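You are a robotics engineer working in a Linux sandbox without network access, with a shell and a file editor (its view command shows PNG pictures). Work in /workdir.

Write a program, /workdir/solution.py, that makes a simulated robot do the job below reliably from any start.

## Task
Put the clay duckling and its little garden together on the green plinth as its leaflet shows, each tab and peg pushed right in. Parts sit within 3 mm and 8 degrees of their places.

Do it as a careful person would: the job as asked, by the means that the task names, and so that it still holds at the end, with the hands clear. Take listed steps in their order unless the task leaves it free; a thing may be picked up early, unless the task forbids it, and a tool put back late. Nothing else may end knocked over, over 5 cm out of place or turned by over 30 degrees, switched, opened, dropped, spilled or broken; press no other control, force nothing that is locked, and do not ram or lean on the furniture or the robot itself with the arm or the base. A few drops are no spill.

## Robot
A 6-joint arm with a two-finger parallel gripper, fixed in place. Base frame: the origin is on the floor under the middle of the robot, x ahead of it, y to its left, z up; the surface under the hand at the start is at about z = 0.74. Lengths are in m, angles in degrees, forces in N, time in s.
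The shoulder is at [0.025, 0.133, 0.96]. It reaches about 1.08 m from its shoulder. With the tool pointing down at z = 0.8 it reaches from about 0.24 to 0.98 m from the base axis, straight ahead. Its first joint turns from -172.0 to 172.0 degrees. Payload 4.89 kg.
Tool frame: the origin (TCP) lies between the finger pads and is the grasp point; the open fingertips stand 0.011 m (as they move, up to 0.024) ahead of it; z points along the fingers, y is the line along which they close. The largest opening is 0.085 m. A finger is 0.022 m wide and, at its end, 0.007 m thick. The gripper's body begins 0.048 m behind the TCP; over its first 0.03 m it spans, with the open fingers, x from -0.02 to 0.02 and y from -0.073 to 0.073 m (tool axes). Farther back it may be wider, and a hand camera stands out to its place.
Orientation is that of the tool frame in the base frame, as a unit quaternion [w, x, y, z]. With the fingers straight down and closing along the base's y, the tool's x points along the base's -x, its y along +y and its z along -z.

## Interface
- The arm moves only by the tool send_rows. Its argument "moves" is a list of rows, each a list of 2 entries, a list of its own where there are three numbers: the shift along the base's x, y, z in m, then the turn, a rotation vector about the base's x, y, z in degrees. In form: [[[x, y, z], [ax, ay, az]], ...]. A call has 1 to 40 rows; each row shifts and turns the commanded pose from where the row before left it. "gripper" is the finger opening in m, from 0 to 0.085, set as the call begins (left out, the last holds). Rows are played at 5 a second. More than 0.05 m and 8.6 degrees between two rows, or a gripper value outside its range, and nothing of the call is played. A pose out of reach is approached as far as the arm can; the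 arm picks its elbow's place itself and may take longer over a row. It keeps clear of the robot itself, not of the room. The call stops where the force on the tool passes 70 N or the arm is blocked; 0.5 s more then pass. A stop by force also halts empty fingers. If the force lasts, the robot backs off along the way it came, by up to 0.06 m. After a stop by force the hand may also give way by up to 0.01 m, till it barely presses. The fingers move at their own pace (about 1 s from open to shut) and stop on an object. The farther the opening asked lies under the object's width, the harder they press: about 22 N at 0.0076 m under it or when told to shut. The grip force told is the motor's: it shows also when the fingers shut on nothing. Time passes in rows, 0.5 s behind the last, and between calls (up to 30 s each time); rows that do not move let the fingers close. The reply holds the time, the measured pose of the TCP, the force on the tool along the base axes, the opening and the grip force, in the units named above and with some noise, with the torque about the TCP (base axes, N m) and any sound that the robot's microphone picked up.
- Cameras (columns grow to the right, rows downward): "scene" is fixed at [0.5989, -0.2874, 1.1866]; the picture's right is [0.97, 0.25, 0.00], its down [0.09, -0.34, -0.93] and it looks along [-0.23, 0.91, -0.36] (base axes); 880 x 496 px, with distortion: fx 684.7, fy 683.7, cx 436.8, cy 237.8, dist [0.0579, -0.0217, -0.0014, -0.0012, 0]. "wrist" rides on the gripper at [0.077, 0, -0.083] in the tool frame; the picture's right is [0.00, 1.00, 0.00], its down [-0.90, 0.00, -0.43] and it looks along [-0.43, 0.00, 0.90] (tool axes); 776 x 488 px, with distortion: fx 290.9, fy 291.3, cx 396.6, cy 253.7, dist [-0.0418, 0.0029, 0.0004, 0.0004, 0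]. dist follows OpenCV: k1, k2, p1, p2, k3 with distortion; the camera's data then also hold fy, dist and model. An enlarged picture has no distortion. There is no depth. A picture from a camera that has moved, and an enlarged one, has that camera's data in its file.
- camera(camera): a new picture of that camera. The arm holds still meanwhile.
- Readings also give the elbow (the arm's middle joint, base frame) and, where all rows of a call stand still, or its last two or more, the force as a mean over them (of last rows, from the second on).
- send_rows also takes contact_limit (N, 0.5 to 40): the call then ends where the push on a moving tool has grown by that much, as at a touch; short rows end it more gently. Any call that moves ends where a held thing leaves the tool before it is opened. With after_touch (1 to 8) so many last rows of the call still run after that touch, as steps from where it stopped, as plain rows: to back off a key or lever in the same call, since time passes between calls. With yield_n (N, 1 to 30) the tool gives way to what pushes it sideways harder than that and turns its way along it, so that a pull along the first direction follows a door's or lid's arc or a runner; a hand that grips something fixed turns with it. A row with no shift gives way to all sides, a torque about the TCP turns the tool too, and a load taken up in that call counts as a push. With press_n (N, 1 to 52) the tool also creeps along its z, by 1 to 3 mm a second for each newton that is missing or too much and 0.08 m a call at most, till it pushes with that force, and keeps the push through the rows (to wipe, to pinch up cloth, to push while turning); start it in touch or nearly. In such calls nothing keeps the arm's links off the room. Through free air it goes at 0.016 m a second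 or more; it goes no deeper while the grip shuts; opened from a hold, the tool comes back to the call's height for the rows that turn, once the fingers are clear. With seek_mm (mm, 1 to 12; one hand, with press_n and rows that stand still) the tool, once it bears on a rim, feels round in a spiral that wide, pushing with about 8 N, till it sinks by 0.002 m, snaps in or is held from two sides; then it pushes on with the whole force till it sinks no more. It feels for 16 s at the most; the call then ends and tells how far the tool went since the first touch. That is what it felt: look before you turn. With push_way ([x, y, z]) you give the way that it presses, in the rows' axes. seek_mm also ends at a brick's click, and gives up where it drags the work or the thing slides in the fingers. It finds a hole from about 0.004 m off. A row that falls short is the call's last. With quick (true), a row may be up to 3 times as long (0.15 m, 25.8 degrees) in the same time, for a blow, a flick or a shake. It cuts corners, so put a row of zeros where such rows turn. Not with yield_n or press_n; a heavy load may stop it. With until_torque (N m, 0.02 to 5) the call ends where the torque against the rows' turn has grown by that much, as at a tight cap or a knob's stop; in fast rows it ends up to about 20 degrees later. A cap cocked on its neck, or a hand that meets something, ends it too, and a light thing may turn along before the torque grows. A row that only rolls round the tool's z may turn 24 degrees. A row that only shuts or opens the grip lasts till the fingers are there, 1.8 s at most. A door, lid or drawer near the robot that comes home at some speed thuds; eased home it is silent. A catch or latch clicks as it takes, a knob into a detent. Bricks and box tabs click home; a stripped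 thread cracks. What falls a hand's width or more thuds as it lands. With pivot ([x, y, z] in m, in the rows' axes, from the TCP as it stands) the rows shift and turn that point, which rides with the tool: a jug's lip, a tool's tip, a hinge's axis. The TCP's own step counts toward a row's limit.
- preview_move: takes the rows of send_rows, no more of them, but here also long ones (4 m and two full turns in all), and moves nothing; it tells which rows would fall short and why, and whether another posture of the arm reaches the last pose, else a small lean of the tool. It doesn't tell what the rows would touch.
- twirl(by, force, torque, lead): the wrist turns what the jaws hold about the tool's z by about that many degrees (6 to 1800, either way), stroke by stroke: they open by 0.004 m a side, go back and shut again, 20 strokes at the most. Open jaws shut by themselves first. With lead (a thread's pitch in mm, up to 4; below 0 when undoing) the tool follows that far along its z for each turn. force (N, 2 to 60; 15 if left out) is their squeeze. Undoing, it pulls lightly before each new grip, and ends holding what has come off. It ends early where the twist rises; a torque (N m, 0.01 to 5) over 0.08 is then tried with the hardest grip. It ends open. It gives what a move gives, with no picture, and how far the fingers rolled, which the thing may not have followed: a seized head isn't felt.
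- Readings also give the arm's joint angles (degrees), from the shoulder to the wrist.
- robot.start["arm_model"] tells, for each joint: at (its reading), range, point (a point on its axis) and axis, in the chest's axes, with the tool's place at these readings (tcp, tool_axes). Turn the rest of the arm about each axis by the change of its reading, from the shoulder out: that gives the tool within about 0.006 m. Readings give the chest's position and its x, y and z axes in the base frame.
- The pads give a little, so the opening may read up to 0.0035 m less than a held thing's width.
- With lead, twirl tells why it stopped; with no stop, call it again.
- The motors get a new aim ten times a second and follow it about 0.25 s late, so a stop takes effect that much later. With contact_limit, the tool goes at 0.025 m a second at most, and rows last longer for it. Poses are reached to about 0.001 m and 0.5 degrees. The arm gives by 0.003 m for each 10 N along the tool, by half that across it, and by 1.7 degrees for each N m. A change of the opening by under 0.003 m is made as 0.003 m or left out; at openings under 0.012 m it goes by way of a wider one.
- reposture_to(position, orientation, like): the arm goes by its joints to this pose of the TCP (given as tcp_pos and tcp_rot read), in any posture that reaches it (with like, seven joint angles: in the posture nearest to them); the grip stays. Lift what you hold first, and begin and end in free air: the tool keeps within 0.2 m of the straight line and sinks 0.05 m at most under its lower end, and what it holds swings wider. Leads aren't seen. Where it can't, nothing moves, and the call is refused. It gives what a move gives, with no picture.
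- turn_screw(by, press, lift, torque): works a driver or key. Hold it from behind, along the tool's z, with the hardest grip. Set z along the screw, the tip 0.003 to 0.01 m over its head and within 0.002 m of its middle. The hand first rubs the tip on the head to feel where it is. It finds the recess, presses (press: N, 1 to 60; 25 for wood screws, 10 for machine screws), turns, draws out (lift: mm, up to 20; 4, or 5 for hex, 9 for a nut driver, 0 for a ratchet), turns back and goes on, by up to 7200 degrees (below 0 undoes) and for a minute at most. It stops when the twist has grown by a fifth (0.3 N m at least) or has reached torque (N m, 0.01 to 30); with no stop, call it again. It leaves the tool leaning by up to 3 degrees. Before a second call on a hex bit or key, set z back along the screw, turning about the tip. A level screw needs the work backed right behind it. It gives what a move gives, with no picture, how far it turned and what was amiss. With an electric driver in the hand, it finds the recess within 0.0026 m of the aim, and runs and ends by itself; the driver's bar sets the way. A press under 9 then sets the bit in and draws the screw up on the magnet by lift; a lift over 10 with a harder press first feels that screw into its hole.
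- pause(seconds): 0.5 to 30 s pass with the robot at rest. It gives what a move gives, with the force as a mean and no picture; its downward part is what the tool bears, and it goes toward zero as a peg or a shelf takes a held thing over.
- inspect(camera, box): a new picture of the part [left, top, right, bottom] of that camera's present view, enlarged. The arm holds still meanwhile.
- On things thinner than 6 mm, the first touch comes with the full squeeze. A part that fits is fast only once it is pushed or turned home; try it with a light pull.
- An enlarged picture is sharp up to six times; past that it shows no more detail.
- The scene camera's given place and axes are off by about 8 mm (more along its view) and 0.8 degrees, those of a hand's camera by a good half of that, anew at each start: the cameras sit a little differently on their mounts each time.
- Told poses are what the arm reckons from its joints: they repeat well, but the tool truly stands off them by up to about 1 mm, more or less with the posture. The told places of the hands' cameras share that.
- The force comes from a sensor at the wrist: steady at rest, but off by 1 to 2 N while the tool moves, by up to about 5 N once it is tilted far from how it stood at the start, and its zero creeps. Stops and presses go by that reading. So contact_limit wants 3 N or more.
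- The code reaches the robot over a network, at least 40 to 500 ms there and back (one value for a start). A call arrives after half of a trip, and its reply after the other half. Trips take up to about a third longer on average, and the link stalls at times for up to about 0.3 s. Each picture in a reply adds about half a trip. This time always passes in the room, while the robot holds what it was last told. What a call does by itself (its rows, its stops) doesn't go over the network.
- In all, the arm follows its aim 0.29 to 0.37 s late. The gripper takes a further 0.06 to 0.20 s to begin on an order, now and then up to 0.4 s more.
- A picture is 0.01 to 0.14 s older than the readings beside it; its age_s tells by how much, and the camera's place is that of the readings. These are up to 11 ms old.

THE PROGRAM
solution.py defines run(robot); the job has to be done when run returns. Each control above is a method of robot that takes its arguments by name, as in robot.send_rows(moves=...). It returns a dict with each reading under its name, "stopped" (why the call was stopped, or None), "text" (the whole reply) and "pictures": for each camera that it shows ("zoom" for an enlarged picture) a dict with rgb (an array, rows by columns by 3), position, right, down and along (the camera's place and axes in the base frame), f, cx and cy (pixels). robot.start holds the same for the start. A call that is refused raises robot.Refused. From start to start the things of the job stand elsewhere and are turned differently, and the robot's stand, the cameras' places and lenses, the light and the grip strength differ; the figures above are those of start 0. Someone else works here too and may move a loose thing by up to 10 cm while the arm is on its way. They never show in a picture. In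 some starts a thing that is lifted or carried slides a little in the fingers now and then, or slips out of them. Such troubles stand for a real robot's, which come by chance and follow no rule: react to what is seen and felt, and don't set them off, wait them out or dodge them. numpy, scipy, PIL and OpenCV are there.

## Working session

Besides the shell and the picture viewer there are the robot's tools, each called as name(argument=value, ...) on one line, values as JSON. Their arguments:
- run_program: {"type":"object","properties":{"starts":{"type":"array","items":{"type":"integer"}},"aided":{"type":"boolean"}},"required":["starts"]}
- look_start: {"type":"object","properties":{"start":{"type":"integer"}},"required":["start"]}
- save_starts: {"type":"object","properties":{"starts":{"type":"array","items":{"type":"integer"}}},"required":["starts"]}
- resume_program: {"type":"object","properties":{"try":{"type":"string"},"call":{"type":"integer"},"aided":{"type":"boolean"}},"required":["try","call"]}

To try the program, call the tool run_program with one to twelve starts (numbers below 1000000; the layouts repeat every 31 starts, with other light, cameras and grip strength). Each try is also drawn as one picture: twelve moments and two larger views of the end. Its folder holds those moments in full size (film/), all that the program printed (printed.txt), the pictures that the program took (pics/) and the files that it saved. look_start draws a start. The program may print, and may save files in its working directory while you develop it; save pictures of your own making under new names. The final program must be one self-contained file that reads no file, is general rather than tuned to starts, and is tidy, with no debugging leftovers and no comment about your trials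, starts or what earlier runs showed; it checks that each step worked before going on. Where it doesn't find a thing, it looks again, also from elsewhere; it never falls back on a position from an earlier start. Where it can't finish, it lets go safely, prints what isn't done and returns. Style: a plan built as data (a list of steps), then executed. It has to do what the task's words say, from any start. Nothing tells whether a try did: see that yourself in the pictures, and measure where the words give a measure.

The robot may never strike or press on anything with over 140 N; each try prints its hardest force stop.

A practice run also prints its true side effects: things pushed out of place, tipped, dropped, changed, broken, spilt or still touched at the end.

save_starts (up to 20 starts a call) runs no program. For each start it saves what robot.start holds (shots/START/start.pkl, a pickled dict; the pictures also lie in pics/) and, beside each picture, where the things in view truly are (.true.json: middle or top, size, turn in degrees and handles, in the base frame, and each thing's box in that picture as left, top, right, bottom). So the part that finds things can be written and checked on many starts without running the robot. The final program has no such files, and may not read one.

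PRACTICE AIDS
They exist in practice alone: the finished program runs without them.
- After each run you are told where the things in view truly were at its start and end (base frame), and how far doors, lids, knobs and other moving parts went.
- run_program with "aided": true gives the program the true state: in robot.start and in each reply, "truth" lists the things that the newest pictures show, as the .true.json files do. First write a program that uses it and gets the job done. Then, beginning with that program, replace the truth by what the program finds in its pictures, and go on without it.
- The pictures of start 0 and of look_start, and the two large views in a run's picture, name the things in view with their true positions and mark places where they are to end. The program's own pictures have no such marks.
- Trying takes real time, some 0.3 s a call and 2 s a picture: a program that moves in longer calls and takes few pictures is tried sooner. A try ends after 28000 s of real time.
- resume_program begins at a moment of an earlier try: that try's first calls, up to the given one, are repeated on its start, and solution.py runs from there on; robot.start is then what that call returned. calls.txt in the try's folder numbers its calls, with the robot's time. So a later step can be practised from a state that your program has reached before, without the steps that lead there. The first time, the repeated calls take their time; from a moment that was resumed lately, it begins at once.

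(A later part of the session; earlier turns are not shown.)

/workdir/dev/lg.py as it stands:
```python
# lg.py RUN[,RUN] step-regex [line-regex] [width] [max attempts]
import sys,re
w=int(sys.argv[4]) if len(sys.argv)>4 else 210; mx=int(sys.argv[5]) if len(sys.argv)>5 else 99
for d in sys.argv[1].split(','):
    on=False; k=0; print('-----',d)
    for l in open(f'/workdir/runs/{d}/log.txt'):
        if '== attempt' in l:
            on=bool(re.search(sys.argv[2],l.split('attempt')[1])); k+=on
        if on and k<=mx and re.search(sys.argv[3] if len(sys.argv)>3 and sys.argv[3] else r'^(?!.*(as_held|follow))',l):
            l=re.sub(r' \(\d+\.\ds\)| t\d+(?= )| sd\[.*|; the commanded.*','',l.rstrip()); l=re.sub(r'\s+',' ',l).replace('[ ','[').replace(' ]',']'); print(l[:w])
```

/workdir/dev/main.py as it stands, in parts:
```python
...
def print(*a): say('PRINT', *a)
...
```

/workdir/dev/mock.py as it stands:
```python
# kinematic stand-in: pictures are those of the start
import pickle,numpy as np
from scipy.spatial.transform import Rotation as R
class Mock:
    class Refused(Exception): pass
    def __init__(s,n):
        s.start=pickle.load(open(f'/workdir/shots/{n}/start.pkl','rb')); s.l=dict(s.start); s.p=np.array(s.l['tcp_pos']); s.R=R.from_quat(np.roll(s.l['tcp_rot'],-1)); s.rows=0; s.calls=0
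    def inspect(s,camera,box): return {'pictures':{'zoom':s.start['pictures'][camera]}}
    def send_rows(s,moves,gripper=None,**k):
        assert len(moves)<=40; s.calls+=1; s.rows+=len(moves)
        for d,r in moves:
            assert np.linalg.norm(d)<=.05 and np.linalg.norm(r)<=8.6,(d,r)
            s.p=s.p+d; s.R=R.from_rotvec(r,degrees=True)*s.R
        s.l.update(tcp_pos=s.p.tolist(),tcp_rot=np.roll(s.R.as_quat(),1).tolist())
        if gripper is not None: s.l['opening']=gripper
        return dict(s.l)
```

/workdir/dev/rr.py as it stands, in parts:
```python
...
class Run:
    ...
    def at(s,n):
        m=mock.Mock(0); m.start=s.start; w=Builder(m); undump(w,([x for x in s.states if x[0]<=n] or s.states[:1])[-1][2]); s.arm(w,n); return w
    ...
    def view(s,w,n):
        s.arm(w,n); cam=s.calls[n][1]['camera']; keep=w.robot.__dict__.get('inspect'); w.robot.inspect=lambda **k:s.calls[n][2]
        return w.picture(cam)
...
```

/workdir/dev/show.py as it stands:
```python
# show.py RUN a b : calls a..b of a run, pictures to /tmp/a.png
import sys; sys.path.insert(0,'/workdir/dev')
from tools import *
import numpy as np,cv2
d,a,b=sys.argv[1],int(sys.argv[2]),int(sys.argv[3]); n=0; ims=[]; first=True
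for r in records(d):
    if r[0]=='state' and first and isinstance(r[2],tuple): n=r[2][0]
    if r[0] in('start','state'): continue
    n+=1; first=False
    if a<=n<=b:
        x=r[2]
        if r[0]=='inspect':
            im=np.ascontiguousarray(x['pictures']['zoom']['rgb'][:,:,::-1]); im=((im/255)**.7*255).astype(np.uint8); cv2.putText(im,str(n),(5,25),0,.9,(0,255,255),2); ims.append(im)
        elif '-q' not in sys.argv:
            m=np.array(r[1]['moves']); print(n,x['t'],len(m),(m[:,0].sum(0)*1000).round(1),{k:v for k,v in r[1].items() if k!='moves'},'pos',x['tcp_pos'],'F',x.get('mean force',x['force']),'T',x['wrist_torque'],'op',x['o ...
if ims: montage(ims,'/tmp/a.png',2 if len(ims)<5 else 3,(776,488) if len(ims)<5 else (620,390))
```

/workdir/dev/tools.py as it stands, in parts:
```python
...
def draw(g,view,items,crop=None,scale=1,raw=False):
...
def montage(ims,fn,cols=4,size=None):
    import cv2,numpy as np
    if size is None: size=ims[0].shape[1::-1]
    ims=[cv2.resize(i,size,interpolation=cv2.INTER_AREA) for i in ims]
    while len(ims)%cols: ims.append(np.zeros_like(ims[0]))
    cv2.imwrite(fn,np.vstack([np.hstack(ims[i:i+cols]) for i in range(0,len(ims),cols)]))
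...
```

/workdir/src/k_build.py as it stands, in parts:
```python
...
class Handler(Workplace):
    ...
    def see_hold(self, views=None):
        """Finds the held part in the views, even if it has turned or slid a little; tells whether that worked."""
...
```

```bash
cd /workdir && cat src/d_vision.py && cat dev/tools.py | head -60
```

```text
# ---------------------------------------------------------------- fitting shapes to pictures

class View:
    """A picture without distortion, with the camera's pose and the things that may block the sight."""

    def __init__(self, picture, mount=np.eye(4), gain=1.0, slack=0.3 * MM):
        axes = np.array([picture['right'], picture['down'], picture['along']]).T
        self.told = pose(Rotation.from_matrix(axes).as_matrix(), picture['position'])
        self.mount, self.pose, self.slack = mount, self.told @ mount, slack
        self.f, self.centre = picture['f'], np.array([picture['cx'], picture['cy']])
        self.rgb = cv2.GaussianBlur(picture['rgb'].astype(np.float32), (0, 0), 0.8) * np.float32(gain)
        self.size = np.array(self.rgb.shape[1::-1])
        self.hand, self.screens, self.ground = None, [], None

    @cached_property
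    def hue(self):
        return hue_of(self.rgb)

    @property
    def eye(self):
        return self.pose[:3, 3]

    def project(self, points):
        p = apply(inv(self.pose), points)
        return p[..., :2] / np.maximum(p[..., 2:], 1e-3) * self.f + self.centre

    def rays(self, pixels):
        flat = (np.asarray(pixels, float) - self.centre) / self.f
        return unit(np.concatenate([flat, np.ones_like(flat[..., :1])], -1)) @ self.pose[:3, :3].T

    def on_level(self, pixels, z):
        rays = self.rays(pixels)
        return self.eye + rays * (z - self.eye[2]) / np.minimum(rays[..., 2:], -1e-3)

    def shows(self, pixels, border=2):
        return ((pixels >= border) & (pixels <= self.size - 1 - border)).all(-1)

    def colours(self, pixels):
        p = pixels.astype(np.float32)
        return cv2.remap(self.rgb, p[..., 0], p[..., 1], cv2.INTER_LINEAR, borderMode=cv2.BORDER_REPLICATE)

    def screened(self, points, but=None):
        hidden = np.zeros(len(points), bool)
        for thing in self.screens:
            if thing is not but:
                hidden |= thing.hides(self.eye, points)
        return hidden


Contour = namedtuple('Contour', 'edge share points pixels normals paint kind spacing')


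def contour(thing, view, count):
    """Evenly spread points on the edges of the thing that the view should show."""
    shape, T = thing.part.shape, thing.pose
    eye = apply(inv(T), view.eye)
    sight = eye - shape.vertices[shape.ends[:, 0]]
    left, right = (sight * shape.left).sum(1), (sight * shape.right).sum(1)
    outline = (left > 0) != (right > 0)
    facing = np.minimum(left, right) > 0.25 * np.linalg.norm(sight, axis=1)
    edge = np.flatnonzero(outline | (facing & (shape.kind != OUTLINE)))
    kind = np.where(outline, OUTLINE, shape.kind)[edge]
    a, b = shape.vertices[shape.ends[edge].T]
    step = view.project(apply(T, b)) - view.project(apply(T, a))
    length = np.minimum(np.linalg.norm(step, axis=1), 900) * np.choose(kind.astype(int), [1, 0.5, 2.5]) + 1e-9
    reach = np.cumsum(length)
    at = (np.arange(count) + 0.5) / count * reach[-1]
    k = np.searchsorted(reach, at)
    share = 1 - (reach[k] - at) / length[k]
    points = a[k] + share[:, None] * (b - a)[k]
    world = apply(T, points)
    pixels = view.project(world)
    normals = unit(step[k][:, ::-1] * [1, -1])
    outward = view.project(apply(T, points + 0.1 * MM * shape.out[edge[k]])) - pixels
    normals *= np.where((normals * outward).sum(1) < 0, -1, 1)[:, None]
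    keep = view.shows(pixels, 4) & ((world - view.eye) @ view.pose[:3, 2] > 0.02)
    keep[keep] = ~(shape.hides(eye, points[keep]) | view.screened(world[keep], thing))
    fields = edge[k], share, points, pixels, normals, shape.paint[edge[k]], kind[k]
    return Contour(*(field[keep] for field in fields), reach[-1] / count)


def seek_edges(view, line, reach):
    """How far along its normal each contour point finds its edge (px), how sure that is, and how much it was due."""
    if not len(line.pixels):
        return np.zeros((3, 0))
    reach = int(np.ceil(max(reach, 2)))
    steps = np.arange(-reach - 4, reach + 5)
    rgb = view.colours(line.pixels[:, None] + steps[None, :, None] * line.normals[:, None])
    hue, light = hue_of(rgb), np.log(rgb.sum(-1) + 30)
    like = likeness(hue, line.paint[:, None])
    inner, outer = like[:, :-6], like[:, 6:]
    rise = (light[:, 4:-2] - light[:, 2:-4])
    change = np.hypot(0.3 * rise, np.linalg.norm(hue[:, 4:-2] - hue[:, 2:-4], axis=-1))
    hole = (line.paint == PAINT_NAMES.index('dark'))[:, None]
    crease = (line.kind == CREASE)[:, None]
    fitting = np.where(hole, rise > 0, np.where(crease, 0.5 * inner * outer, inner * (1 - 0.6 * outer)))
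    slope = np.linalg.norm(rgb[:, 4:-2] - rgb[:, 2:-4], axis=-1)
    peak = (slope[:, 1:-1] >= slope[:, :-2]) & (slope[:, 1:-1] >= slope[:, 2:])
    sure = (fitting * change ** 2 / (change ** 2 + 0.035 ** 2))[:, 1:-1] * peak
    best = (sure * np.exp(-0.7 * (steps[4:-4] / reach) ** 2)).argmax(1)
    rows = np.arange(len(best))
    before, at, after = (slope[rows, best + k] for k in range(3))
    fine = np.clip(0.5 * (after - before) / np.maximum(2 * at - before - after, 1e-6), -0.5, 0.5)
    faint = (line.paint == PAINT_NAMES.index('wood')) * like[:, -3:].mean(1)
    return steps[4:-4][best] + fine, sure[rows, best], np.where(crease[:, 0], 0.3, 1 - 0.75 * faint)


def pixel_size(view, point):
    return np.linalg.norm(view.eye - point) / view.f


def edge_equations(thing, view, reach, count):
    """The thing's contour in the view: its points, the ways across it, the gaps to the edges (m), how sure they are."""
    line = contour(thing, view, count)
    world = apply(thing.pose, line.points)
    local = apply(inv(view.pose), world)
    pixel = local[:, 2] / view.f
    offset, sure, due = seek_edges(view, line, reach / np.median(pixel) if len(pixel) else 0)
    across = np.c_[line.normals, -(line.normals * local[:, :2]).sum(1) / local[:, 2]] @ view.pose[:3, :3].T
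    return world, across, offset * pixel, sure, pixel, due * line.spacing * pixel


FREE, RESTING, UPRIGHT, STILL = (20, 40, 40), (20, 2, 40), (40, 0.1, 20), (0.05, 0.02, 0.02)


def fit(things, leeways, views, reaches, mount=None):
    """Moves the things onto the edges in the views, which are sought within the reaches (mm) in turn.

    A leeway (mm, degrees of tilt, degrees about the vertical) says how far a pose may be off.  Each view may shift by its
    slack; given a leeway for the mount, their common error is corrected too.  A thing's score is the share of
    its edges found, its evidence grows with their length, and doubt is the covariance of its pose.
    """
    views = [copy.copy(view) for view in views] if mount is None else views
    spreads = [[mm * MM] * 3 + list(np.radians([tilt, tilt, spin])) for mm, tilt, spin in [*leeways, mount or STILL]]
    trust = np.r_[np.ravel(spreads), np.repeat([view.slack for view in views], 3)] ** -2.0
    common, total = 6 * len(things), np.zeros(len(trust))
    for reach in np.array(reaches) * MM:
        found = []
        for (i, thing), (j, view) in itertools.product(enumerate(things), enumerate(views)):
            count = int(110 + 4000 * thing.part.shape.radius)
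            world, across, gaps, sure, pixel, due = edge_equations(thing, view, reach, count)
            rows, axes = np.zeros((len(gaps), len(trust))), view.pose[:3, :3]
            rows[:, 6 * i:6 * i + 6] = np.c_[across, np.cross(world - thing.middle, across)]
            rows[:, common:common + 6] = -np.c_[across @ axes, np.cross(world - view.eye, across) @ axes]
            rows[:, common + 6 + 3 * j:][:, :3] = -across
            found.append((rows, gaps, sure, pixel, due, np.full(len(gaps), i), np.full(len(gaps), 25 / count)))
        rows, gaps, sure, pixel, due, owner, share = map(np.concatenate, zip(*found))
        x = np.zeros(len(trust))
        for part in (0.8, 0.5, 0.35):
            spread = np.hypot(part * reach, 0.3 * pixel)
            weight = share * sure / (1 + ((gaps - rows @ x) / spread) ** 2) ** 2 / spread ** 2
            normal = (rows.T * weight) @ rows + np.diag(trust)
            x = np.linalg.solve(normal, (rows.T * weight) @ gaps - trust * total)
        total += x
        for thing, step in zip(things, x[:common].reshape(-1, 6)):
            thing.pose = shift(thing.middle) @ nudge(step) @ shift(-thing.middle) @ thing.pose
        for view, step in zip(views, x[common + 6:].reshape(-1, 3)):
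            view.mount = view.mount @ nudge(x[common:common + 6])
            view.pose = shift(step) @ view.pose @ nudge(x[common:common + 6])
    hits = due * np.minimum(sure / 0.3, 1) / (1 + ((gaps - rows @ x) / spread) ** 2)
    for i, thing in enumerate(things):
        found, sought = hits[owner == i].sum(), due[owner == i].sum()
        thing.score, thing.evidence = found / (sought + 6 * MM), found - 0.3 * sought
        thing.doubt = np.linalg.inv(normal)[6 * i:6 * i + 6, 6 * i:6 * i + 6]
import sys,os,pickle,glob
def load(*names):
    g={}
    for n in names: exec(compile(open('/workdir/src/'+n+'.py').read(),n,'exec'),g)
    return g
def draw(g,view,items,crop=None,scale=1,raw=False):
    import cv2,numpy as np
    im=np.clip(view.rgb[:,:,::-1],0,255).astype(np.uint8).copy()
    if scale!=1: im=cv2.resize(im,None,fx=scale,fy=scale,interpolation=cv2.INTER_LINEAR)
    for th in items:
        l=g['contour'](th,view,int(60+3000*th.part.shape.radius))
        off,sure,_=g['seek_edges'](view,l,3)
        for p,s in zip(l.pixels,sure):
            cv2.circle(im,tuple(np.round(((p+.5)*scale-.5)*16).astype(int).tolist()),16,(0,255,0) if s>0.2 else (255,0,255),-1,cv2.LINE_AA,4)
    return im
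def montage(ims,fn,cols=4,size=None):
    import cv2,numpy as np
    if size is None: size=ims[0].shape[1::-1]
    ims=[cv2.resize(i,size,interpolation=cv2.INTER_AREA) for i in ims]
    while len(ims)%cols: ims.append(np.zeros_like(ims[0]))
    cv2.imwrite(fn,np.vstack([np.hstack(ims[i:i+cols]) for i in range(0,len(ims),cols)]))
def undist(p):
    import cv2,numpy as np
    if 'dist' not in p: return p
    K=np.array([[p['f'],0,p['cx']],[0,p['fy'],p['cy']],[0,0,1.]]); K2=K.copy(); K2[1,1]=p['f']
    q={k:v for k,v in p.items() if k!='dist'}; q['rgb']=cv2.undistort(p['rgb'],K,np.array(p['dist']),None,K2); return q

def loadall(upto='~'):
    return load(*[os.path.basename(f)[:-3] for f in sorted(glob.glob('/workdir/src/*.py')) if os.path.basename(f)<upto+'~'])
def truth(s):
    import json
    th={}
    for cam in('scene','wrist'):
        for t in json.load(open(f'/workdir/shots/{s}/pics/000_{cam}.true.json'))['things']: th[t['name'],tuple(t['centre'])]=t
    return list(th.values())
def records(d):
    with open(d if d.endswith('pkl') else f'/workdir/runs/{d}/rec.pkl','rb') as f:
        while True:
            try: yield pickle.load(f)
            except EOFError: return
def restore(g,w,st):
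    P={p.name:p for p in g['LOOSE_PARTS']+g['BLOCKS']+[g['PLINTH'],g['MAT'],g['LEAFLET']]}
    def mk(d):
        if d is None: return None
        t=g['Thing'](P[d[0]],d[1]); t.score=d[2]; return t
    for k in('mat','leaflet','plinth','held'): setattr(w,k,mk(st[k]))
    for k in('blocks','built','loose'): setattr(w,k,[mk(d) for d in st[k]])
    w.mounts,w.gains,w.arm.pose,w.arm.opening=st['mounts'],st['gains'],st['tool'],st['opening']; w.arm.aim=w.arm.pose
```

```bash
cd /workdir && cat src/b0_paint.py; cat src/e_search.py | sed -n 60,164p
```

```text
# ---------------------------------------------------------------- colours

# (red - green, blue - green) as shares of the sum of the three, and how far they stray
PAINTS = {
    'white': ((0.041, -0.043), 0.028), 'wood': ((0.106, -0.117), 0.040), 'green': ((-0.080, -0.210), 0.045),
    'orange': ((0.345, -0.222), 0.065), 'red': ((0.500, -0.022), 0.085), 'yellow': ((0.156, -0.370), 0.070),
    'blue': ((-0.126, 0.142), 0.055), 'pink': ((0.228, 0.030), 0.055), 'mint': ((-0.078, -0.047), 0.035),
    'purple': ((0.148, 0.190), 0.075), 'leaf': ((-0.210, -0.295), 0.090), 'belly': ((0.090, -0.240), 0.050),
    'cream': ((0.062, -0.080), 0.035), 'mat': ((-0.205, -0.015), 0.055), 'block': ((0.148, -0.125), 0.040),
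    'dark': ((0, 0), 10.0),
}
PAINT_NAMES = list(PAINTS)
PAINT_HUE = np.array([hue for hue, _ in PAINTS.values()])
PAINT_SPREAD = np.array([spread for _, spread in PAINTS.values()])
OUTLINE, CREASE, MARK = 0, 1, 2


def hue_of(rgb):
    total = rgb.sum(-1, keepdims=True) + 6
    return (rgb[..., [0, 2]] - rgb[..., 1:2]) / total


def likeness(hue, paint):
    """How much the hues look like the paints (given by number), from 0 to 1."""
    off = ((hue - PAINT_HUE[paint]) ** 2).sum(-1) / PAINT_SPREAD[paint] ** 2
    return 1 / (1 + off * off / 4)


def painted(hue, paint):
    """Where the hues look like that paint, and more so than like any ground that they may lie on."""
    off = {p: np.linalg.norm(hue - np.float32(PAINTS[p][0]), axis=-1) for p in {paint, 'wood', 'block', 'mat', 'green'}}
    return (off[paint] < 1.5 * PAINTS[paint][1]) & (off[paint] <= np.min(list(off.values()), axis=0))
        self.zoom = pixel_size(view, point) / self.SCALE
        self.origin = view.project(point) - self.HALF / self.zoom
        grid = np.stack(np.meshgrid(*[np.arange(2 * self.HALF + 1.0)] * 2), -1) / self.zoom + self.origin
        rgb = view.colours(grid)
        column, row = np.clip(np.rint(grid), 0, view.size - 1).astype(int).transpose(2, 0, 1)
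        self.seen = view.shows(grid) & view.ground[row, column]
        light = rgb.sum(-1) + 10
        around = cv2.morphologyEx(light, cv2.MORPH_CLOSE, np.ones((23, 23), np.uint8))
        self.dark = np.clip((0.78 - light / around) / 0.2, 0, 1)
        self.hue = hue_of(rgb)

    def map(self, paint):
        if paint == 'dark':
            return self.dark
        return np.where(self.seen, likeness(self.hue, PAINT_NAMES.index(paint)), 0.5).astype(np.float32)

    def place(self, points):
        return (self.view.project(points) - self.origin) * self.zoom

    def blot(self, paint):
        """The middle of the area of that paint that lies nearest to the middle of the patch."""
        mask = cv2.morphologyEx((painted(self.hue, paint) & self.seen).astype(np.uint8), cv2.MORPH_OPEN, np.ones((7, 7)))
        count, labels, stats, middles = cv2.connectedComponentsWithStats(mask)
        good = [k for k in range(1, count) if stats[k, 4] * self.SCALE ** 2 > 30 * MM ** 2]
        if not good:
            return None
        rows, columns = np.nonzero(np.isin(labels, good))
        nearest = np.hypot(rows - self.HALF, columns - self.HALF).argmin()
        return middles[labels[rows[nearest], columns[nearest]]]


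def meet(eyes, rays, near):
    """The point nearest to all the rays, drawn slightly toward a first guess."""
    across = [np.eye(3) - np.outer(ray, ray) for ray in rays]
    return np.linalg.solve(sum(across) + 0.002 * np.eye(3), sum(a @ e for a, e in zip(across, eyes)) + 0.002 * near)


@cache
def orientations(part, resting):
    """Rotations that cover the ways in which the part rests on a table, or else all ways in which it may lie."""
    if resting:
        poses = [turn(Z, a) @ align(up, Z) for up in part.rests for a in range(0, 360, 6)]
    elif part.round or part.blind:
        poses = [align(Z, axis) for axis in ball_points(400)]
    else:
        poses = [turn(Z, a) @ align(up, Z) for up in ball_points(170) for a in range(0, 360, 18)
                 if len(part.turns) == 1 or up[1] > -0.1]
    return np.array(poses)[:, :3, :3]


def search(part, rotations, patches, near, tries):
    """Poses of the part round a point that explain the colours in the patches, the best first."""
    points, normals, paints, areas = part.spots
    found = [(patch, patch.blot(part.paint)) for patch in patches]
    found = [(patch, blot) for patch, blot in found if blot is not None]
    if not found:
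        return []
    centre = meet([p.view.eye for p, _ in found], [p.view.rays(b / p.zoom + p.origin) for p, b in found], near)
    main = paints == PAINT_NAMES.index(part.paint)
    core = points[main].mean(0)
    scores = np.zeros(len(rotations))
    for patch, blot in found:
        sight = unit(patch.view.eye - centre)
        weight = (np.maximum((sight @ rotations) @ normals.T, 0) * areas).astype(np.float32)
        flatten = (patch.place(centre + MM * np.eye(3)) - patch.place(centre)).T / MM
        pixels = (flatten @ rotations).astype(np.float32) @ (points - core).T.astype(np.float32)
        mass = weight * main
        pixels += (blot - np.einsum('nk,nik->ni', mass, pixels) / mass.sum(1)[:, None])[:, :, None]
        column, row = np.clip(pixels + 0.5, 0, 2 * Patch.HALF).astype(np.int16).swapaxes(0, 1)
        own = patch.map(part.paint)
        for k in np.unique(paints):
            paint = PAINT_NAMES[k]
            value = 2 * patch.map(paint) - 1
            if paint != 'dark' and paint != part.paint:
                value = np.where(own > 0.5, 0, value * (0.4 if paint == 'wood' else 1))
            value = cv2.GaussianBlur(value.astype(np.float32), (0, 0), 2.5)
            mine = paints == k
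            scores += (weight[:, mine] * (value[row[:, mine], column[:, mine]] + 0.6 * (paint == 'dark'))).sum(1)
    poses = []
    for k in np.argsort(-scores)[:300]:
        T = pose(rotations[k], centre - rotations[k] @ core)
        if all(part.turn_between(T, other) > 22 for other in poses):
            poses.append(T)
            if len(poses) == tries:
                break
    return poses


def lowest(thing):
    return apply(thing.pose, thing.part.shape.points)[:, 2].min()


def identify(paint, views, near, tries, guesses=()):
    """The part of that paint, and its pose, that best matches the views round a point."""
    patches = [Patch(view, near) for view in views]
    trials = [(Thing(part, T), leeway) for part in LOOSE_PARTS if part.paint == paint for leeway in (RESTING, FREE)
              for T in search(part, orientations(part, leeway is RESTING), patches, near, tries)]
    trials += [(Thing(old.part, old.pose), RESTING if old.part.at_rest(old.pose) else FREE) for old in guesses]
    for reaches, keep in (((4, 3, 2), 5), ((2, 1.5, 1, 0.8, 0.7), 1)):
        for thing, leeway in trials:
            fit([thing], [leeway], views, reaches)
            sunk = np.clip((TABLE - lowest(thing)) / (6 * MM) - 0.4, 0, 1)
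            thing.evidence += abs(thing.evidence) * (0.2 * (leeway is RESTING and thing.part.at_rest(thing.pose)) - sunk)
        trials = sorted(trials, key=lambda trial: -trial[0].evidence)[:keep]
    return trials[0][0] if trials else None
```

```bash
cd /workdir && cat > /tmp/h.py <<'E'
import sys; sys.path.insert(0,'/workdir/dev')
from rr import *
ims=[]
for d,ns in [('016_start6',(570,632,652)),('016_start1',(344,424))]:
    R=Run(d)
    for n in ns:
        w=R.at(n-1); v=R.view(w,n); w.see_hold([v]); print(n,w.held.score)
        ims.append(draw(g,v,[w.held]))
    del R
montage(ims,'/tmp/a.png',3,(620,390))
E
python3 /tmp/h.py
```

```text
570 0.2643463195343522
632 0.262515859360519
652 0.3538216395704021
344 0.38938433669241956
424 0.38857772717754285
```

View /tmp/a.png

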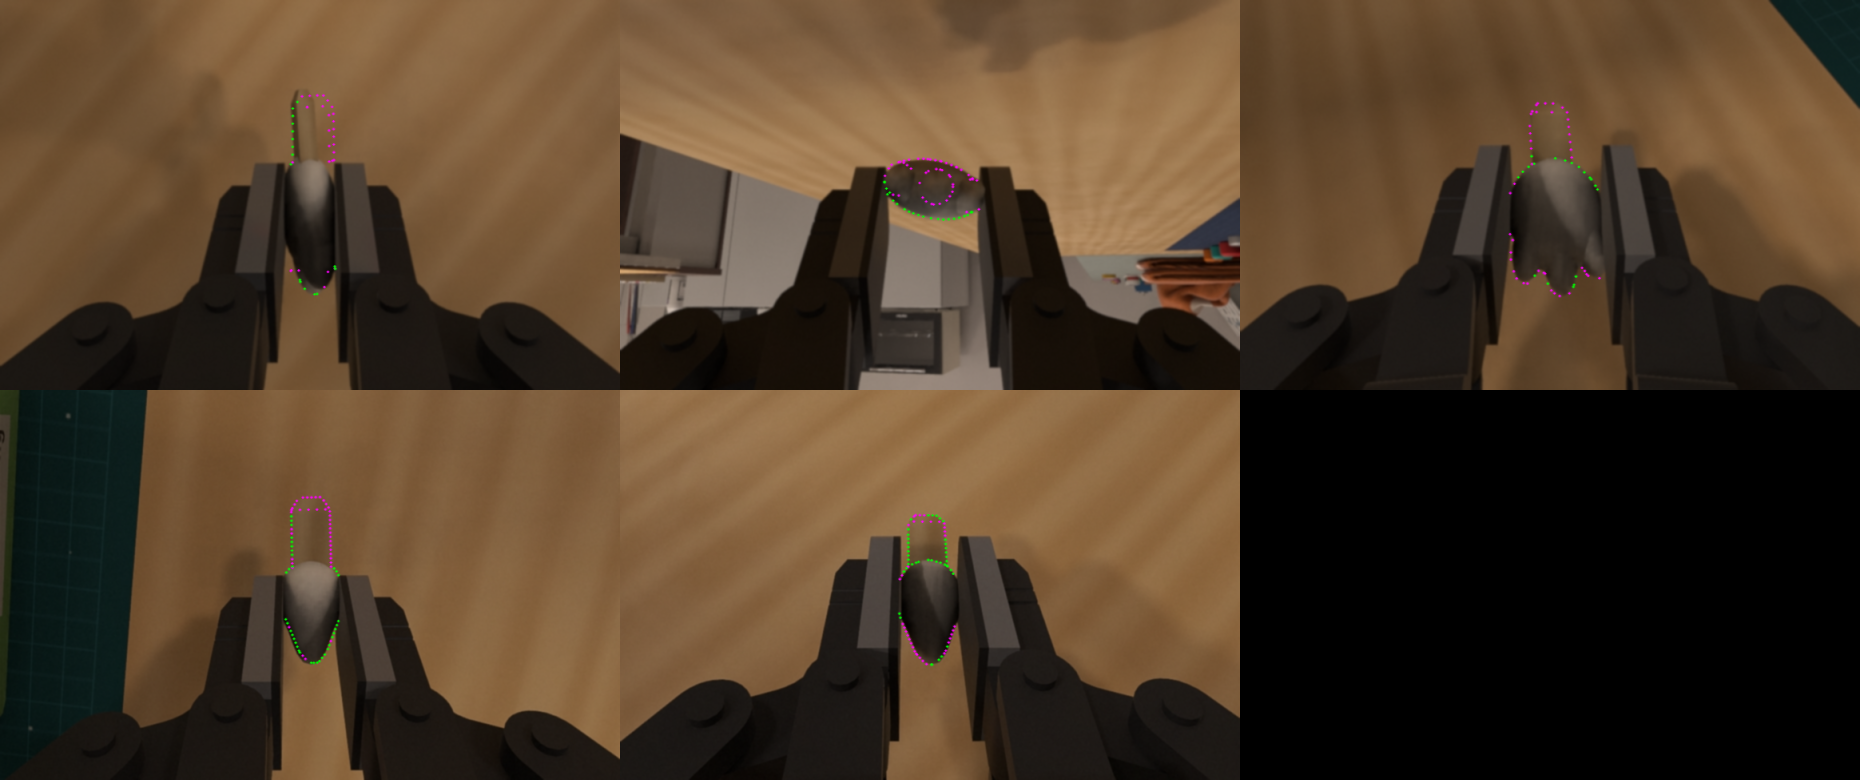

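```bash
cd /workdir && for s in 0 1 5 6 8 11; do echo "-- $s"; python3 dev/lg.py 016_start$s 'wing' 'find|grasp_for|take|see_hold|PRINT|lay_down' 125 30 | grep -v '^--' | sed -e 's/\[e\[/[/' | awk '{printf "%s\n",$0}' | grep -v 'cannot be\|None' | head -$([ $s = 6 ] && echo 0 || echo 70); done
```

```text
-- 0
#406 find wing s0.77 t83.4 y-28.1 r18 [0.9 -0.5 -0.2] y-28.0]
#406 grasp_for wing cost 11.2 w21.5 lean 22>16 goal z0.790 y[-0.95 0.31 0.01]
#413 take opening 21.5
#415 see_hold True wing s0.69 t83.3 y-28.2 r18 [0.6 -0.1 1.1] y-28.0] d[0.39 -0.56 -0.19] r[-0.05 0.13 0.07]
#421 see_hold True wing s0.65 t59.5 y45.3 r1 [0.2 -0.3 -0.2] y45.0] d[0.62 0.6 0.13] r[0.14 -0.23 -0.03]
#424 see_hold True wing s0.61 t59.3 y45.2 r0 [0.4 0.1 0.] y45.0] d[0.11 -0.07 0.14] r[-0.18 -0.2 0.1]
PRINT right wing: the wing has turned in the fingers
#426 see_hold True wing s0.73 t59.4 y45.3 r0 [0.1 0.6 0.3] y45.0] d[-0.18 -0.01 -0.55] r[-0. 0.34 -0.01]
#437 lay_down wing s0.73 t83.4 y74.1 r18 [0.1 -0.4 -0.1] y74.0]
#441 find wing s0.72 t83.1 y74.2 r18 [0.5 -0.8 0.2] y74.0]
#441 grasp_for wing cost 11.3 w21.4 lean 45>23 goal z0.790 y[-0.95 0.31 -0.08]
#449 take opening 12.8
#451 see_hold False wing s0.16 t95.2 y71.9 r18 [-0.7 0.6 -2.8] y125.0] d[0. 0. 0.] r[0. -0. 0.]
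PRINT right wing: the wing has turned in the fingers
#453 see_hold False wing s0.17 t113.5 y67.6 r20 [-3.7 1.3 3.9] y125.0] d[0. 0. 0.] r[0. -0. 0.]
#467 lay_down wing s0.17 t82.9 y-165.5 r17 [-11.8 -3.1 0.2] y12.0]
#471 find wing s0.68 t102.8 y-168.5 r6 [0.6 -0.6 0.9] y12.0]
#471 grasp_for wing cost 8.1 w22.5 lean 0>0 goal z0.756 y[-0.99 0.11 0.04]
#484 take opening 22.9
#486 see_hold True wing s0.80 t102.9 y-168.3 r5 [0.2 -0.7 0.8] y12.0] d[0.02 -0.25 0.02] r[-0.87 -0.15 -0.28]
#501 lay_down wing s0.80 t103.1 y97.7 r6 [-1.2 -2.6 1.8] y-83.0]
#505 find wing s0.71 t102.5 y97.4 r-7 [0.5 -0. 1.1] y-83.0]
#505 grasp_for wing cost 7.1 w22.4 lean 60>18 goal z0.790 y[0.99 0.13 0.]
#515 take opening 22.9
#517 see_hold True wing s0.59 t100.3 y97.2 r-7 [1.4 -0.9 -0.1] y-83.0] d[-0.9 -0.69 1.19] r[-0.08 -2. 0.03]
#523 see_hold True wing s0.67 t60.7 y47.1 r2 [0.8 -0.4 0.3] y-133.0] d[-0.4 0.74 -0.09] r[-1.34 1.84 -1.64]
#526 see_hold True wing s0.67 t59.2 y45.4 r0 [0.8 -0.5 0.1] y-135.0] d[-0.03 -0.02 0.25] r[0.11 0.31 0.02]
#548 find wing s0.81 t83.0 y129.4 r17 [1.3 -1. -0.1] y129.0]
#548 grasp_for wing cost 15.3 w21.6 lean 0>0 goal z0.744 y[0.95 -0.3 -0.]
#558 take opening 21.5
#560 see_hold True wing s0.75 t83.1 y129.5 r18 [0.7 -0.1 0.3] y129.0] d[0.1 -1.18 0.12] r[-0.88 -0.17 -0.3]
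#571 lay_down wing s0.75 t83.2 y-165.2 r17 [1.2 -0.5 0.2] y-166.0]
#575 find wing s0.78 t83.3 y-165.5 r18 [0.5 -0.8 -0.8] y-166.0]
#575 grasp_for wing cost 13.2 w21.3 lean 23>14 goal z0.790 y[0.94 -0.32 0.08]
#588 take opening 21.5
#590 see_hold True wing s0.63 t82.9 y-166.5 r19 [0.2 0.2 -0.2] y-167.0] d[0.13 0.21 -0.08] r[-1.21 -0.39 0.7]
#596 see_hold True wing s0.65 t61.8 y-136.2 r-1 [0.3 -0.4 0.2] y-136.0] d[0.25 0.47 -0.41] r[1.1 1.07 0.69]
#599 see_hold True wing s0.64 t61.4 y-135.7 r-0 [0.5 -0.1 0.1] y-136.0] d[0.04 -0.05 -0.7] r[0.44 0.47 0.18]
-- 1
-- 5
#380 find wing s0.72 t101.5 y36.9 r5 [-0.7 -0.5 1.] y37.0]
#380 grasp_for wing cost 7.0 w22.6 lean 30>12 goal z0.791 y[-1. 0. 0.]
#388 take opening 22.8
#390 see_hold True wing s0.69 t101.3 y36.6 r4 [-1. -0. 0.8] y37.0] d[0.06 0.54 -0.07] r[-1.28 0.29 1.04]
#396 see_hold True wing s0.67 t59.5 y43.5 r-1 [-1. -0. 0.4] y43.0] d[-0.14 0.2 0.08] r[-0.51 -0.34 0.28]
#399 see_hold True wing s0.66 t59.1 y43.8 r-0 [-1.1 -0.3 0.4] y44.0] d[-0.05 0.04 0.12] r[-0.25 -0.02 0.06]
PRINT left wing: no wing is to be seen
#434 find wing s0.69 t96.9 y118.3 r-11 [-0.3 -0.4 0.8] y118.0]
#438 find wing s0.79 t97.0 y118.5 r-11 [-0.2 -0.3 0.4] y118.0]
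#442 find wing s0.77 t97.2 y118.6 r-11 [-0.3 -0.2 0.4] y118.0]
#446 find wing s0.78 t97.3 y118.5 r-11 [-0.3 -0.3 0.4] y118.0]
#450 find wing s0.71 t97.1 y118.4 r-11 [-0.2 -0.3 0.3] y118.0]
#454 find wing s0.75 t97.2 y118.5 r-10 [-0.3 -0.2 0.1] y118.0]
#458 find wing s0.74 t97.1 y118.5 r-11 [-0.4 -0.2 0.5] y118.0]
#462 find wing s0.78 t97.2 y118.6 r-11 [-0.1 -0.3 0.3] y118.0]
#466 find wing s0.76 t97.4 y118.8 r-11 [-0. -0.5 0.6] y118.0]
#470 find wing s0.76 t97.1 y118.5 r-11 [-0.2 -0.3 0.3] y118.0]
#474 find wing s0.66 t97.2 y118.7 r-11 [0. -0.5 1.] y118.0]
#478 find wing s0.78 t97.1 y118.5 r-11 [-0.3 -0.2 0.5] y118.0]
#482 find wing s0.78 t97.2 y118.5 r-11 [-0.5 -0.2 0.3] y118.0]
-- 6
-- 8
#503 find wing s0.72 t101.7 y138.9 r6 [-0.5 -0.5 0.7] y139.0]
#503 grasp_for wing cost 7.3 w22.4 lean 38>4 goal z0.791 y[0.99 -0.08 0.09]
#510 take opening 22.8
#512 see_hold True wing s0.64 t101.3 y137.8 r5 [0.4 -0.8 0.3] y138.0] d[0.01 0.26 0.07] r[-0.32 -0.46 1.16]
#518 see_hold True wing s0.77 t61.2 y135.9 r1 [-0.4 -1.5 0.4] y136.0] d[0.19 -0.3 -0.12] r[-0.69 0.1 -0.37]
#521 see_hold True wing s0.75 t61.2 y136.2 r0 [0.1 -1.5 1.] y136.0] d[0.08 -0.22 -0.32] r[-0.2 0.19 -0.33]
PRINT right wing: the wing does not sit right
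#545 find wing s0.72 t65.4 y135.1 r2 [-0.4 -0.7 0.7] y135.0]
#545 grasp_for wing cost 2.1 w22.6 lean 15>11 goal z0.791 y[1. 0. 0.]
#550 take opening 21.9
#559 find wing s0.77 t83.6 y42.2 r18 [0.1 -1.1 0.2] y42.0]
#559 grasp_for wing cost 17.5 w46.0 lean 0>0 goal z0.744 y[0.08 0.09 -0.99]
#573 take opening 45.6
#575 see_hold True wing s0.81 t83.5 y41.9 r18 [-0.6 -0.5 0.9] y42.0] d[0.03 -1.26 0.14] r[0.16 0.01 0.14]
#585 lay_down wing s0.81 t83.6 y-90.7 r18 [-0.7 0.7 0.2] y-91.0]
#589 find wing s0.69 t83.5 y-90.8 r18 [-0.3 -0.5 -0.] y-91.0]
#589 grasp_for wing cost 11.3 w21.5 lean 22>17 goal z0.791 y[-0.95 0.3 0.05]
#596 take opening 12.4
#598 see_hold False wing s0.21 t98.3 y-93.2 r17 [2.8 -1.4 -1.8] y-71.0] d[0. 0. 0.] r[0. 0. -0.]
PRINT left wing: the wing has turned in the fingers
#600 see_hold False wing s0.23 t83.2 y-81.5 r23 [-1.6 -0.7 -4.6] y-71.0] d[0. 0. 0.] r[0. 0. -0.]
#610 lay_down wing s0.23 t83.4 y14.8 r18 [-13. -5.7 -0.7] y23.0]
#614 find wing s0.75 t97.1 y23.0 r-12 [-0.6 -0.9 0.2] y23.0]
#614 grasp_for wing cost 8.1 w22.1 lean 60>23 goal z0.791 y[0.98 0.2 -0.02]
#621 take opening 21.9
#623 see_hold True wing s0.50 t96.6 y22.9 r-11 [-0.8 -0.1 0.5] y23.0] d[-0.15 -0.97 0.3] r[-0.05 -0.48 -0.02]
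#629 see_hold True wing s0.74 t59.1 y-43.4 r1 [-0.3 -0.4 0.8] y-43.0] d[-0.1 0.82 -0.25] r[-0.46 0.36 -0.82]
#632 see_hold True wing s0.71 t58.7 y-43.7 r-0 [-0.3 -0.5 0.6] y-44.0] d[-0.08 -0.12 0.23] r[0.32 0.09 0.29]
-- 11
#391 find wing s0.82 t83.5 y-42.8 r17 [-0.8 0.4 0.4] y-43.0]
#391 grasp_for wing cost 14.4 w21.6 lean 0>0 goal z0.747 y[-0.96 0.29 -0.]
#398 take opening 21.2
#400 see_hold True wing s0.75 t83.5 y-42.5 r17 [-0.7 0.8 1.4] y-43.0] d[0.12 0.34 0.03] r[0.2 -0.04 -0.22]
#412 lay_down wing s0.75 t83.4 y89.8 r17 [0. -0. 1.1] y90.0]
#416 find wing s0.79 t83.1 y89.6 r17 [-1.3 0.5 0.1] y90.0]
#416 grasp_for wing cost 10.0 w21.4 lean 45>23 goal z0.791 y[0.95 -0.31 0.09]
#423 take opening 12.8
#425 see_hold False wing s0.09 t81.2 y101.4 r27 [2.5 0.7 -6.1] y149.0] d[0. 0. 0.] r[-0. -0. -0.]
PRINT right wing: the wing has turned in the fingers
#427 see_hold False wing s0.09 t81.4 y101.2 r26 [2.4 0.7 -6.1] y149.0] d[0. 0. 0.] r[-0. -0. -0.]
#439 lay_down wing s0.09 t83.1 y-165.1 r17 [-12. -1.8 1.3] y23.0]
#443 find wing s0.74 t84.7 y-157.2 r-15 [-0.8 0.8 -0.] y23.0]
#443 grasp_for wing cost 9.5 w21.8 lean 23>14 goal z0.791 y[0.97 0.26 0.]
#451 take opening 12.8
#453 see_hold False wing s0.23 t83.2 y-157.1 r-15 [-0.1 2.5 -4.5] y8.0] d[0. 0. 0.] r[0. -0. -0.]
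PRINT right wing: the wing has turned in the fingers
#455 see_hold False wing s0.22 t83.2 y-157.1 r-15 [-0.2 2.1 -4.7] y8.0] d[0. 0. 0.] r[0. -0. -0.]
#467 lay_down wing s0.22 t84.7 y-136.6 r-15 [-9. -6.9 0.2] y47.0]
#471 find wing s0.75 t102.8 y-132.9 r6 [-0.9 1.2 1.] y47.0]
#471 grasp_for wing cost 8.7 w22.5 lean 30>13 goal z0.791 y[0.99 -0.09 0.06]
#482 take opening 21.6
#484 see_hold False wing s0.18 t117.3 y-137.9 r4 [0. 1.7 0.9] y153.0] d[0. 0. 0.] r[0. -0. -0.]
PRINT right wing: the wing has turned in the fingers
#486 see_hold False wing s0.22 t102.2 y-138.4 r18 [-7.4 1.1 -2.2] y152.0] d[0. 0. 0.] r[0. -0. -0.]
#499 lay_down wing s0.22 t102.9 y-157.4 r6 [-15.7 2.1 2.5] y-169.0]
#503 find wing s0.79 t82.8 y-168.5 r18 [-1.1 0.3 -0.8] y-169.0]
#503 grasp_for wing cost 17.6 w45.9 lean 0>0 goal z0.744 y[0.07 0.11 -0.99]
#515 take opening 45.6
#517 see_hold True wing s0.77 t83.3 y-168.5 r19 [-0.9 0.5 0.2] y-169.0] d[0.34 0.07 -0.42] r[-0.6 -1.2 -0.01]
#527 lay_down wing s0.77 t82.9 y89.6 r18 [0.5 1.4 0.4] y89.0]
#531 find wing s0.75 t83.3 y89.0 r18 [-1.2 0.8 0.8] y89.0]
#531 grasp_for wing cost 11.9 w21.4 lean 53>30 goal z0.791 y[0.95 -0.31 0.08]
#539 take opening 12.8
#541 see_hold False wing s0.16 t97.0 y85.5 r19 [-0.8 1.1 -0.3] y93.0] d[0. 0. 0.] r[0. -0. 0.]
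PRINT right wing: the wing has turned in the fingers
#543 see_hold False wing s0.16 t96.8 y86.2 r19 [-0.8 1. -0.4] y93.0] d[0. 0. 0.] r[0. -0. 0.]
#555 lay_down wing s0.16 t83.6 y-165.6 r18 [11.4 3. 1.] y-175.0]
#559 find wing s0.71 t101.7 y-174.8 r6 [-1. 1. 0.9] y-175.0]
#559 grasp_for wing cost 9.8 w22.5 lean 0>0 goal z0.756 y[-0.99 0.11 0.02]
#570 take opening 22.4
#572 see_hold True wing s0.71 t101.3 y-174.8 r6 [-0.9 0.5 0.5] y-175.0] d[0.13 -0.26 0.33] r[-0.06 0.44 -0.09]
#584 lay_down wing s0.71 t101.7 y-127.5 r6 [-0.4 0.7 1.2] y-127.0]
#588 find wing s0.74 t101.3 y-127.3 r6 [-0.2 1.3 0.4] y-127.0]
#588 grasp_for wing cost 10.0 w22.5 lean 0>0 goal z0.755 y[-1. 0.1 -0.02]
#597 take opening 22.8
#599 see_hold True wing s0.72 t101.4 y-127.2 r5 [-0.1 -0. 0.6] y-127.0] d[0.1 -0.27 -0.16] r[-0.37 0.04 -0.07]
#611 lay_down wing s0.72 t101.3 y-157.1 r6 [-0.2 0.3 1.] y-157.0]
#615 find wing s0.79 t101.4 y-157.4 r6 [-0.5 0. 0.8] y-157.0]
#615 grasp_for wing cost 9.7 w22.5 lean 0>0 goal z0.756 y[1. -0.1 0.02]
#626 take opening 22.8
#628 see_hold True wing s0.57 t101.2 y-157.3 r5 [-0.9 0.9 1.1] y-157.0] d[-0.07 0.41 -0.04] r[0.12 -0.04 -0.08]
#640 lay_down wing s0.57 t101.7 y98.2 r6 [0.6 1.3 1.6] y98.0]
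#644 find wing s0.75 t101.7 y98.1 r6 [-1. 1.1 0.1] y98.0]
#644 grasp_for wing cost 10.1 w22.5 lean 0>0 goal z0.756 y[-1. 0.09 -0.03]
#659 take opening 22.8
#661 see_hold True wing s0.76 t102.0 y98.2 r5 [-1. -0.5 0.5] y98.0] d[-0.08 -0.01 -0.56] r[-0.59 -0.16 -0.14]
#673 lay_down wing s0.76 t102.0 y-156.6 r5 [-1.5 0.4 2.6] y-153.0]
#677 find wing s0.76 t83.3 y-153.6 r18 [-0.7 0.3 0.1] y-153.0]
#677 grasp_for wing cost 15.3 w21.5 lean 23>14 goal z0.791 y[0.95 -0.31 0.03]
#685 take opening 22.0
#687 see_hold True wing s0.58 t81.9 y-153.0 r19 [-1.5 0.6 1.2] y-154.0] d[-0.42 1.07 0.39] r[-1.26 -1.3 -0.41]
#693 see_hold True wing s0.77 t61.0 y135.0 r-1 [-0.6 0.7 1.] y135.0] d[1.32 0.13 -0.45] r[1.67 0.96 1.13]
#696 see_hold True wing s0.77 t60.2 y136.1 r1 [-0.7 0.6 1.1] y136.0] d[0.13 -0.09 0.23] r[-0.14 0.17 -0.17]
#720 find wing s0.77 t101.6 y-159.1 r6 [-0.4 0.6 0.7] y-159.0]
#720 grasp_for wing cost 9.2 w22.5 lean 0>0 goal z0.756 y[0.99 -0.1 -0.01]
#733 take opening 22.8
#735 see_hold True wing s0.57 t101.3 y-159.3 r5 [-1.4 1.3 1.2] y-159.0] d[-0.09 0.75 -0.13] r[0.79 -0. 0.29]
#748 lay_down wing s0.57 t101.6 y-157.0 r6 [-1.4 0.8 1.5] y-157.0]
#752 find wing s0.74 t101.9 y-156.7 r6 [-1.5 0.5 1.3] y-157.0]
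```

```bash
cd /workdir && python3 dev/show.py 016_start4 197 212 | cut -c1-260
```

```text
198 452.8 34 [ -4.5 -11.9  -7.1] {'gripper': 0.085} pos [0.1978, 0.6742, 0.8447] F [-1.87, 1.27, 1.59] T [-0.18, -0.24, -0.1] op 0.0853 0.1  
200 465.6 15 [  6.3  48.7 -58.1] {'gripper': np.float64(0.06873198900091715)} pos [0.2042, 0.7231, 0.7863] F [-1.69, 1.0, 1.34] T [-0.21, -0.32, 0.07] op 0.0693 0.0  
202 468.9 11 [-16.6  17.  -23.7] {'contact_limit': 4} pos [0.1884, 0.7403, 0.7631] F [-1.41, 0.64, 1.46] T [-0.22, -0.29, 0.09] op 0.0693 0.1  
203 470.3 3 [-1.   0.7 -1.2] {} pos [0.187, 0.7411, 0.7621] F [-1.66, 0.98, 1.17] T [-0.25, -0.21, 0.14] op 0.0693 0.1  
204 471.7 3 [ 0.  -0.  -0.9] {} pos [0.1874, 0.7411, 0.7612] F [-1.0, 0.71, 1.28] T [-0.2, -0.18, 0.13] op 0.0693 0.0  
205 473.1 3 [ 0.1 -0.  -0.8] {} pos [0.187, 0.7409, 0.7602] F [-1.2, 0.92, 1.48] T [-0.28, -0.22, 0.15] op 0.0693 0.0  
206 474.5 3 [ 0.1 -0.  -0.8] {} pos [0.1871, 0.7411, 0.7596] F [-1.07, 1.29, 2.47] T [-0.31, -0.2, 0.14] op 0.0693 0.0  
207 475.9 3 [ 0.1  0.  -0.2] {} pos [0.1871, 0.7411, 0.7595] F [-1.1, 1.52, 2.74] T [-0.27, -0.17, 0.13] op 0.0693 0.4  
208 477.2 3 [0.  0.  0.7] {} pos [0.1871, 0.7411, 0.7596] F [-1.15, 1.41, 2.08] T [-0.28, -0.19, 0.15] op 0.0693 0.1  
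209 480.0 1 [0 0 0] {'gripper': 0.0} pos [0.1905, 0.7396, 0.7667] F [-1.45, -0.99, 8.27] T [-0.26, -0.2, 0.14] op 0.0135 35.2 stopped in row 1: the held thing left the tool; the commanded pose is now the measured one 
210 481.1 8 [ 17.5 -17.5  24.7] {} pos [0.1913, 0.7384, 0.7689] F [0.7, -1.9, 3.3] T [-0.12, -0.21, 0.05] op 0.0 24.5 stopped in row 2: the force on the tool passed its limit at 70 N (the readings are from after the stop); the commanded pose is now the measure
211 483.5 8 [ 12.7 -15.2  17.4] {} pos [0.2032, 0.724, 0.785] F [-0.93, 1.38, 0.66] T [-0.25, -0.19, 0.17] op 0.0 25.3  
212 489.0 23 [ 321.6 -474.9  214.4] {'gripper': 0.085} pos [0.525, 0.2491, 0.9994] F [-0.47, 0.55, 0.42] T [-0.13, -0.05, -0.01] op 0.0853 0.1  
```

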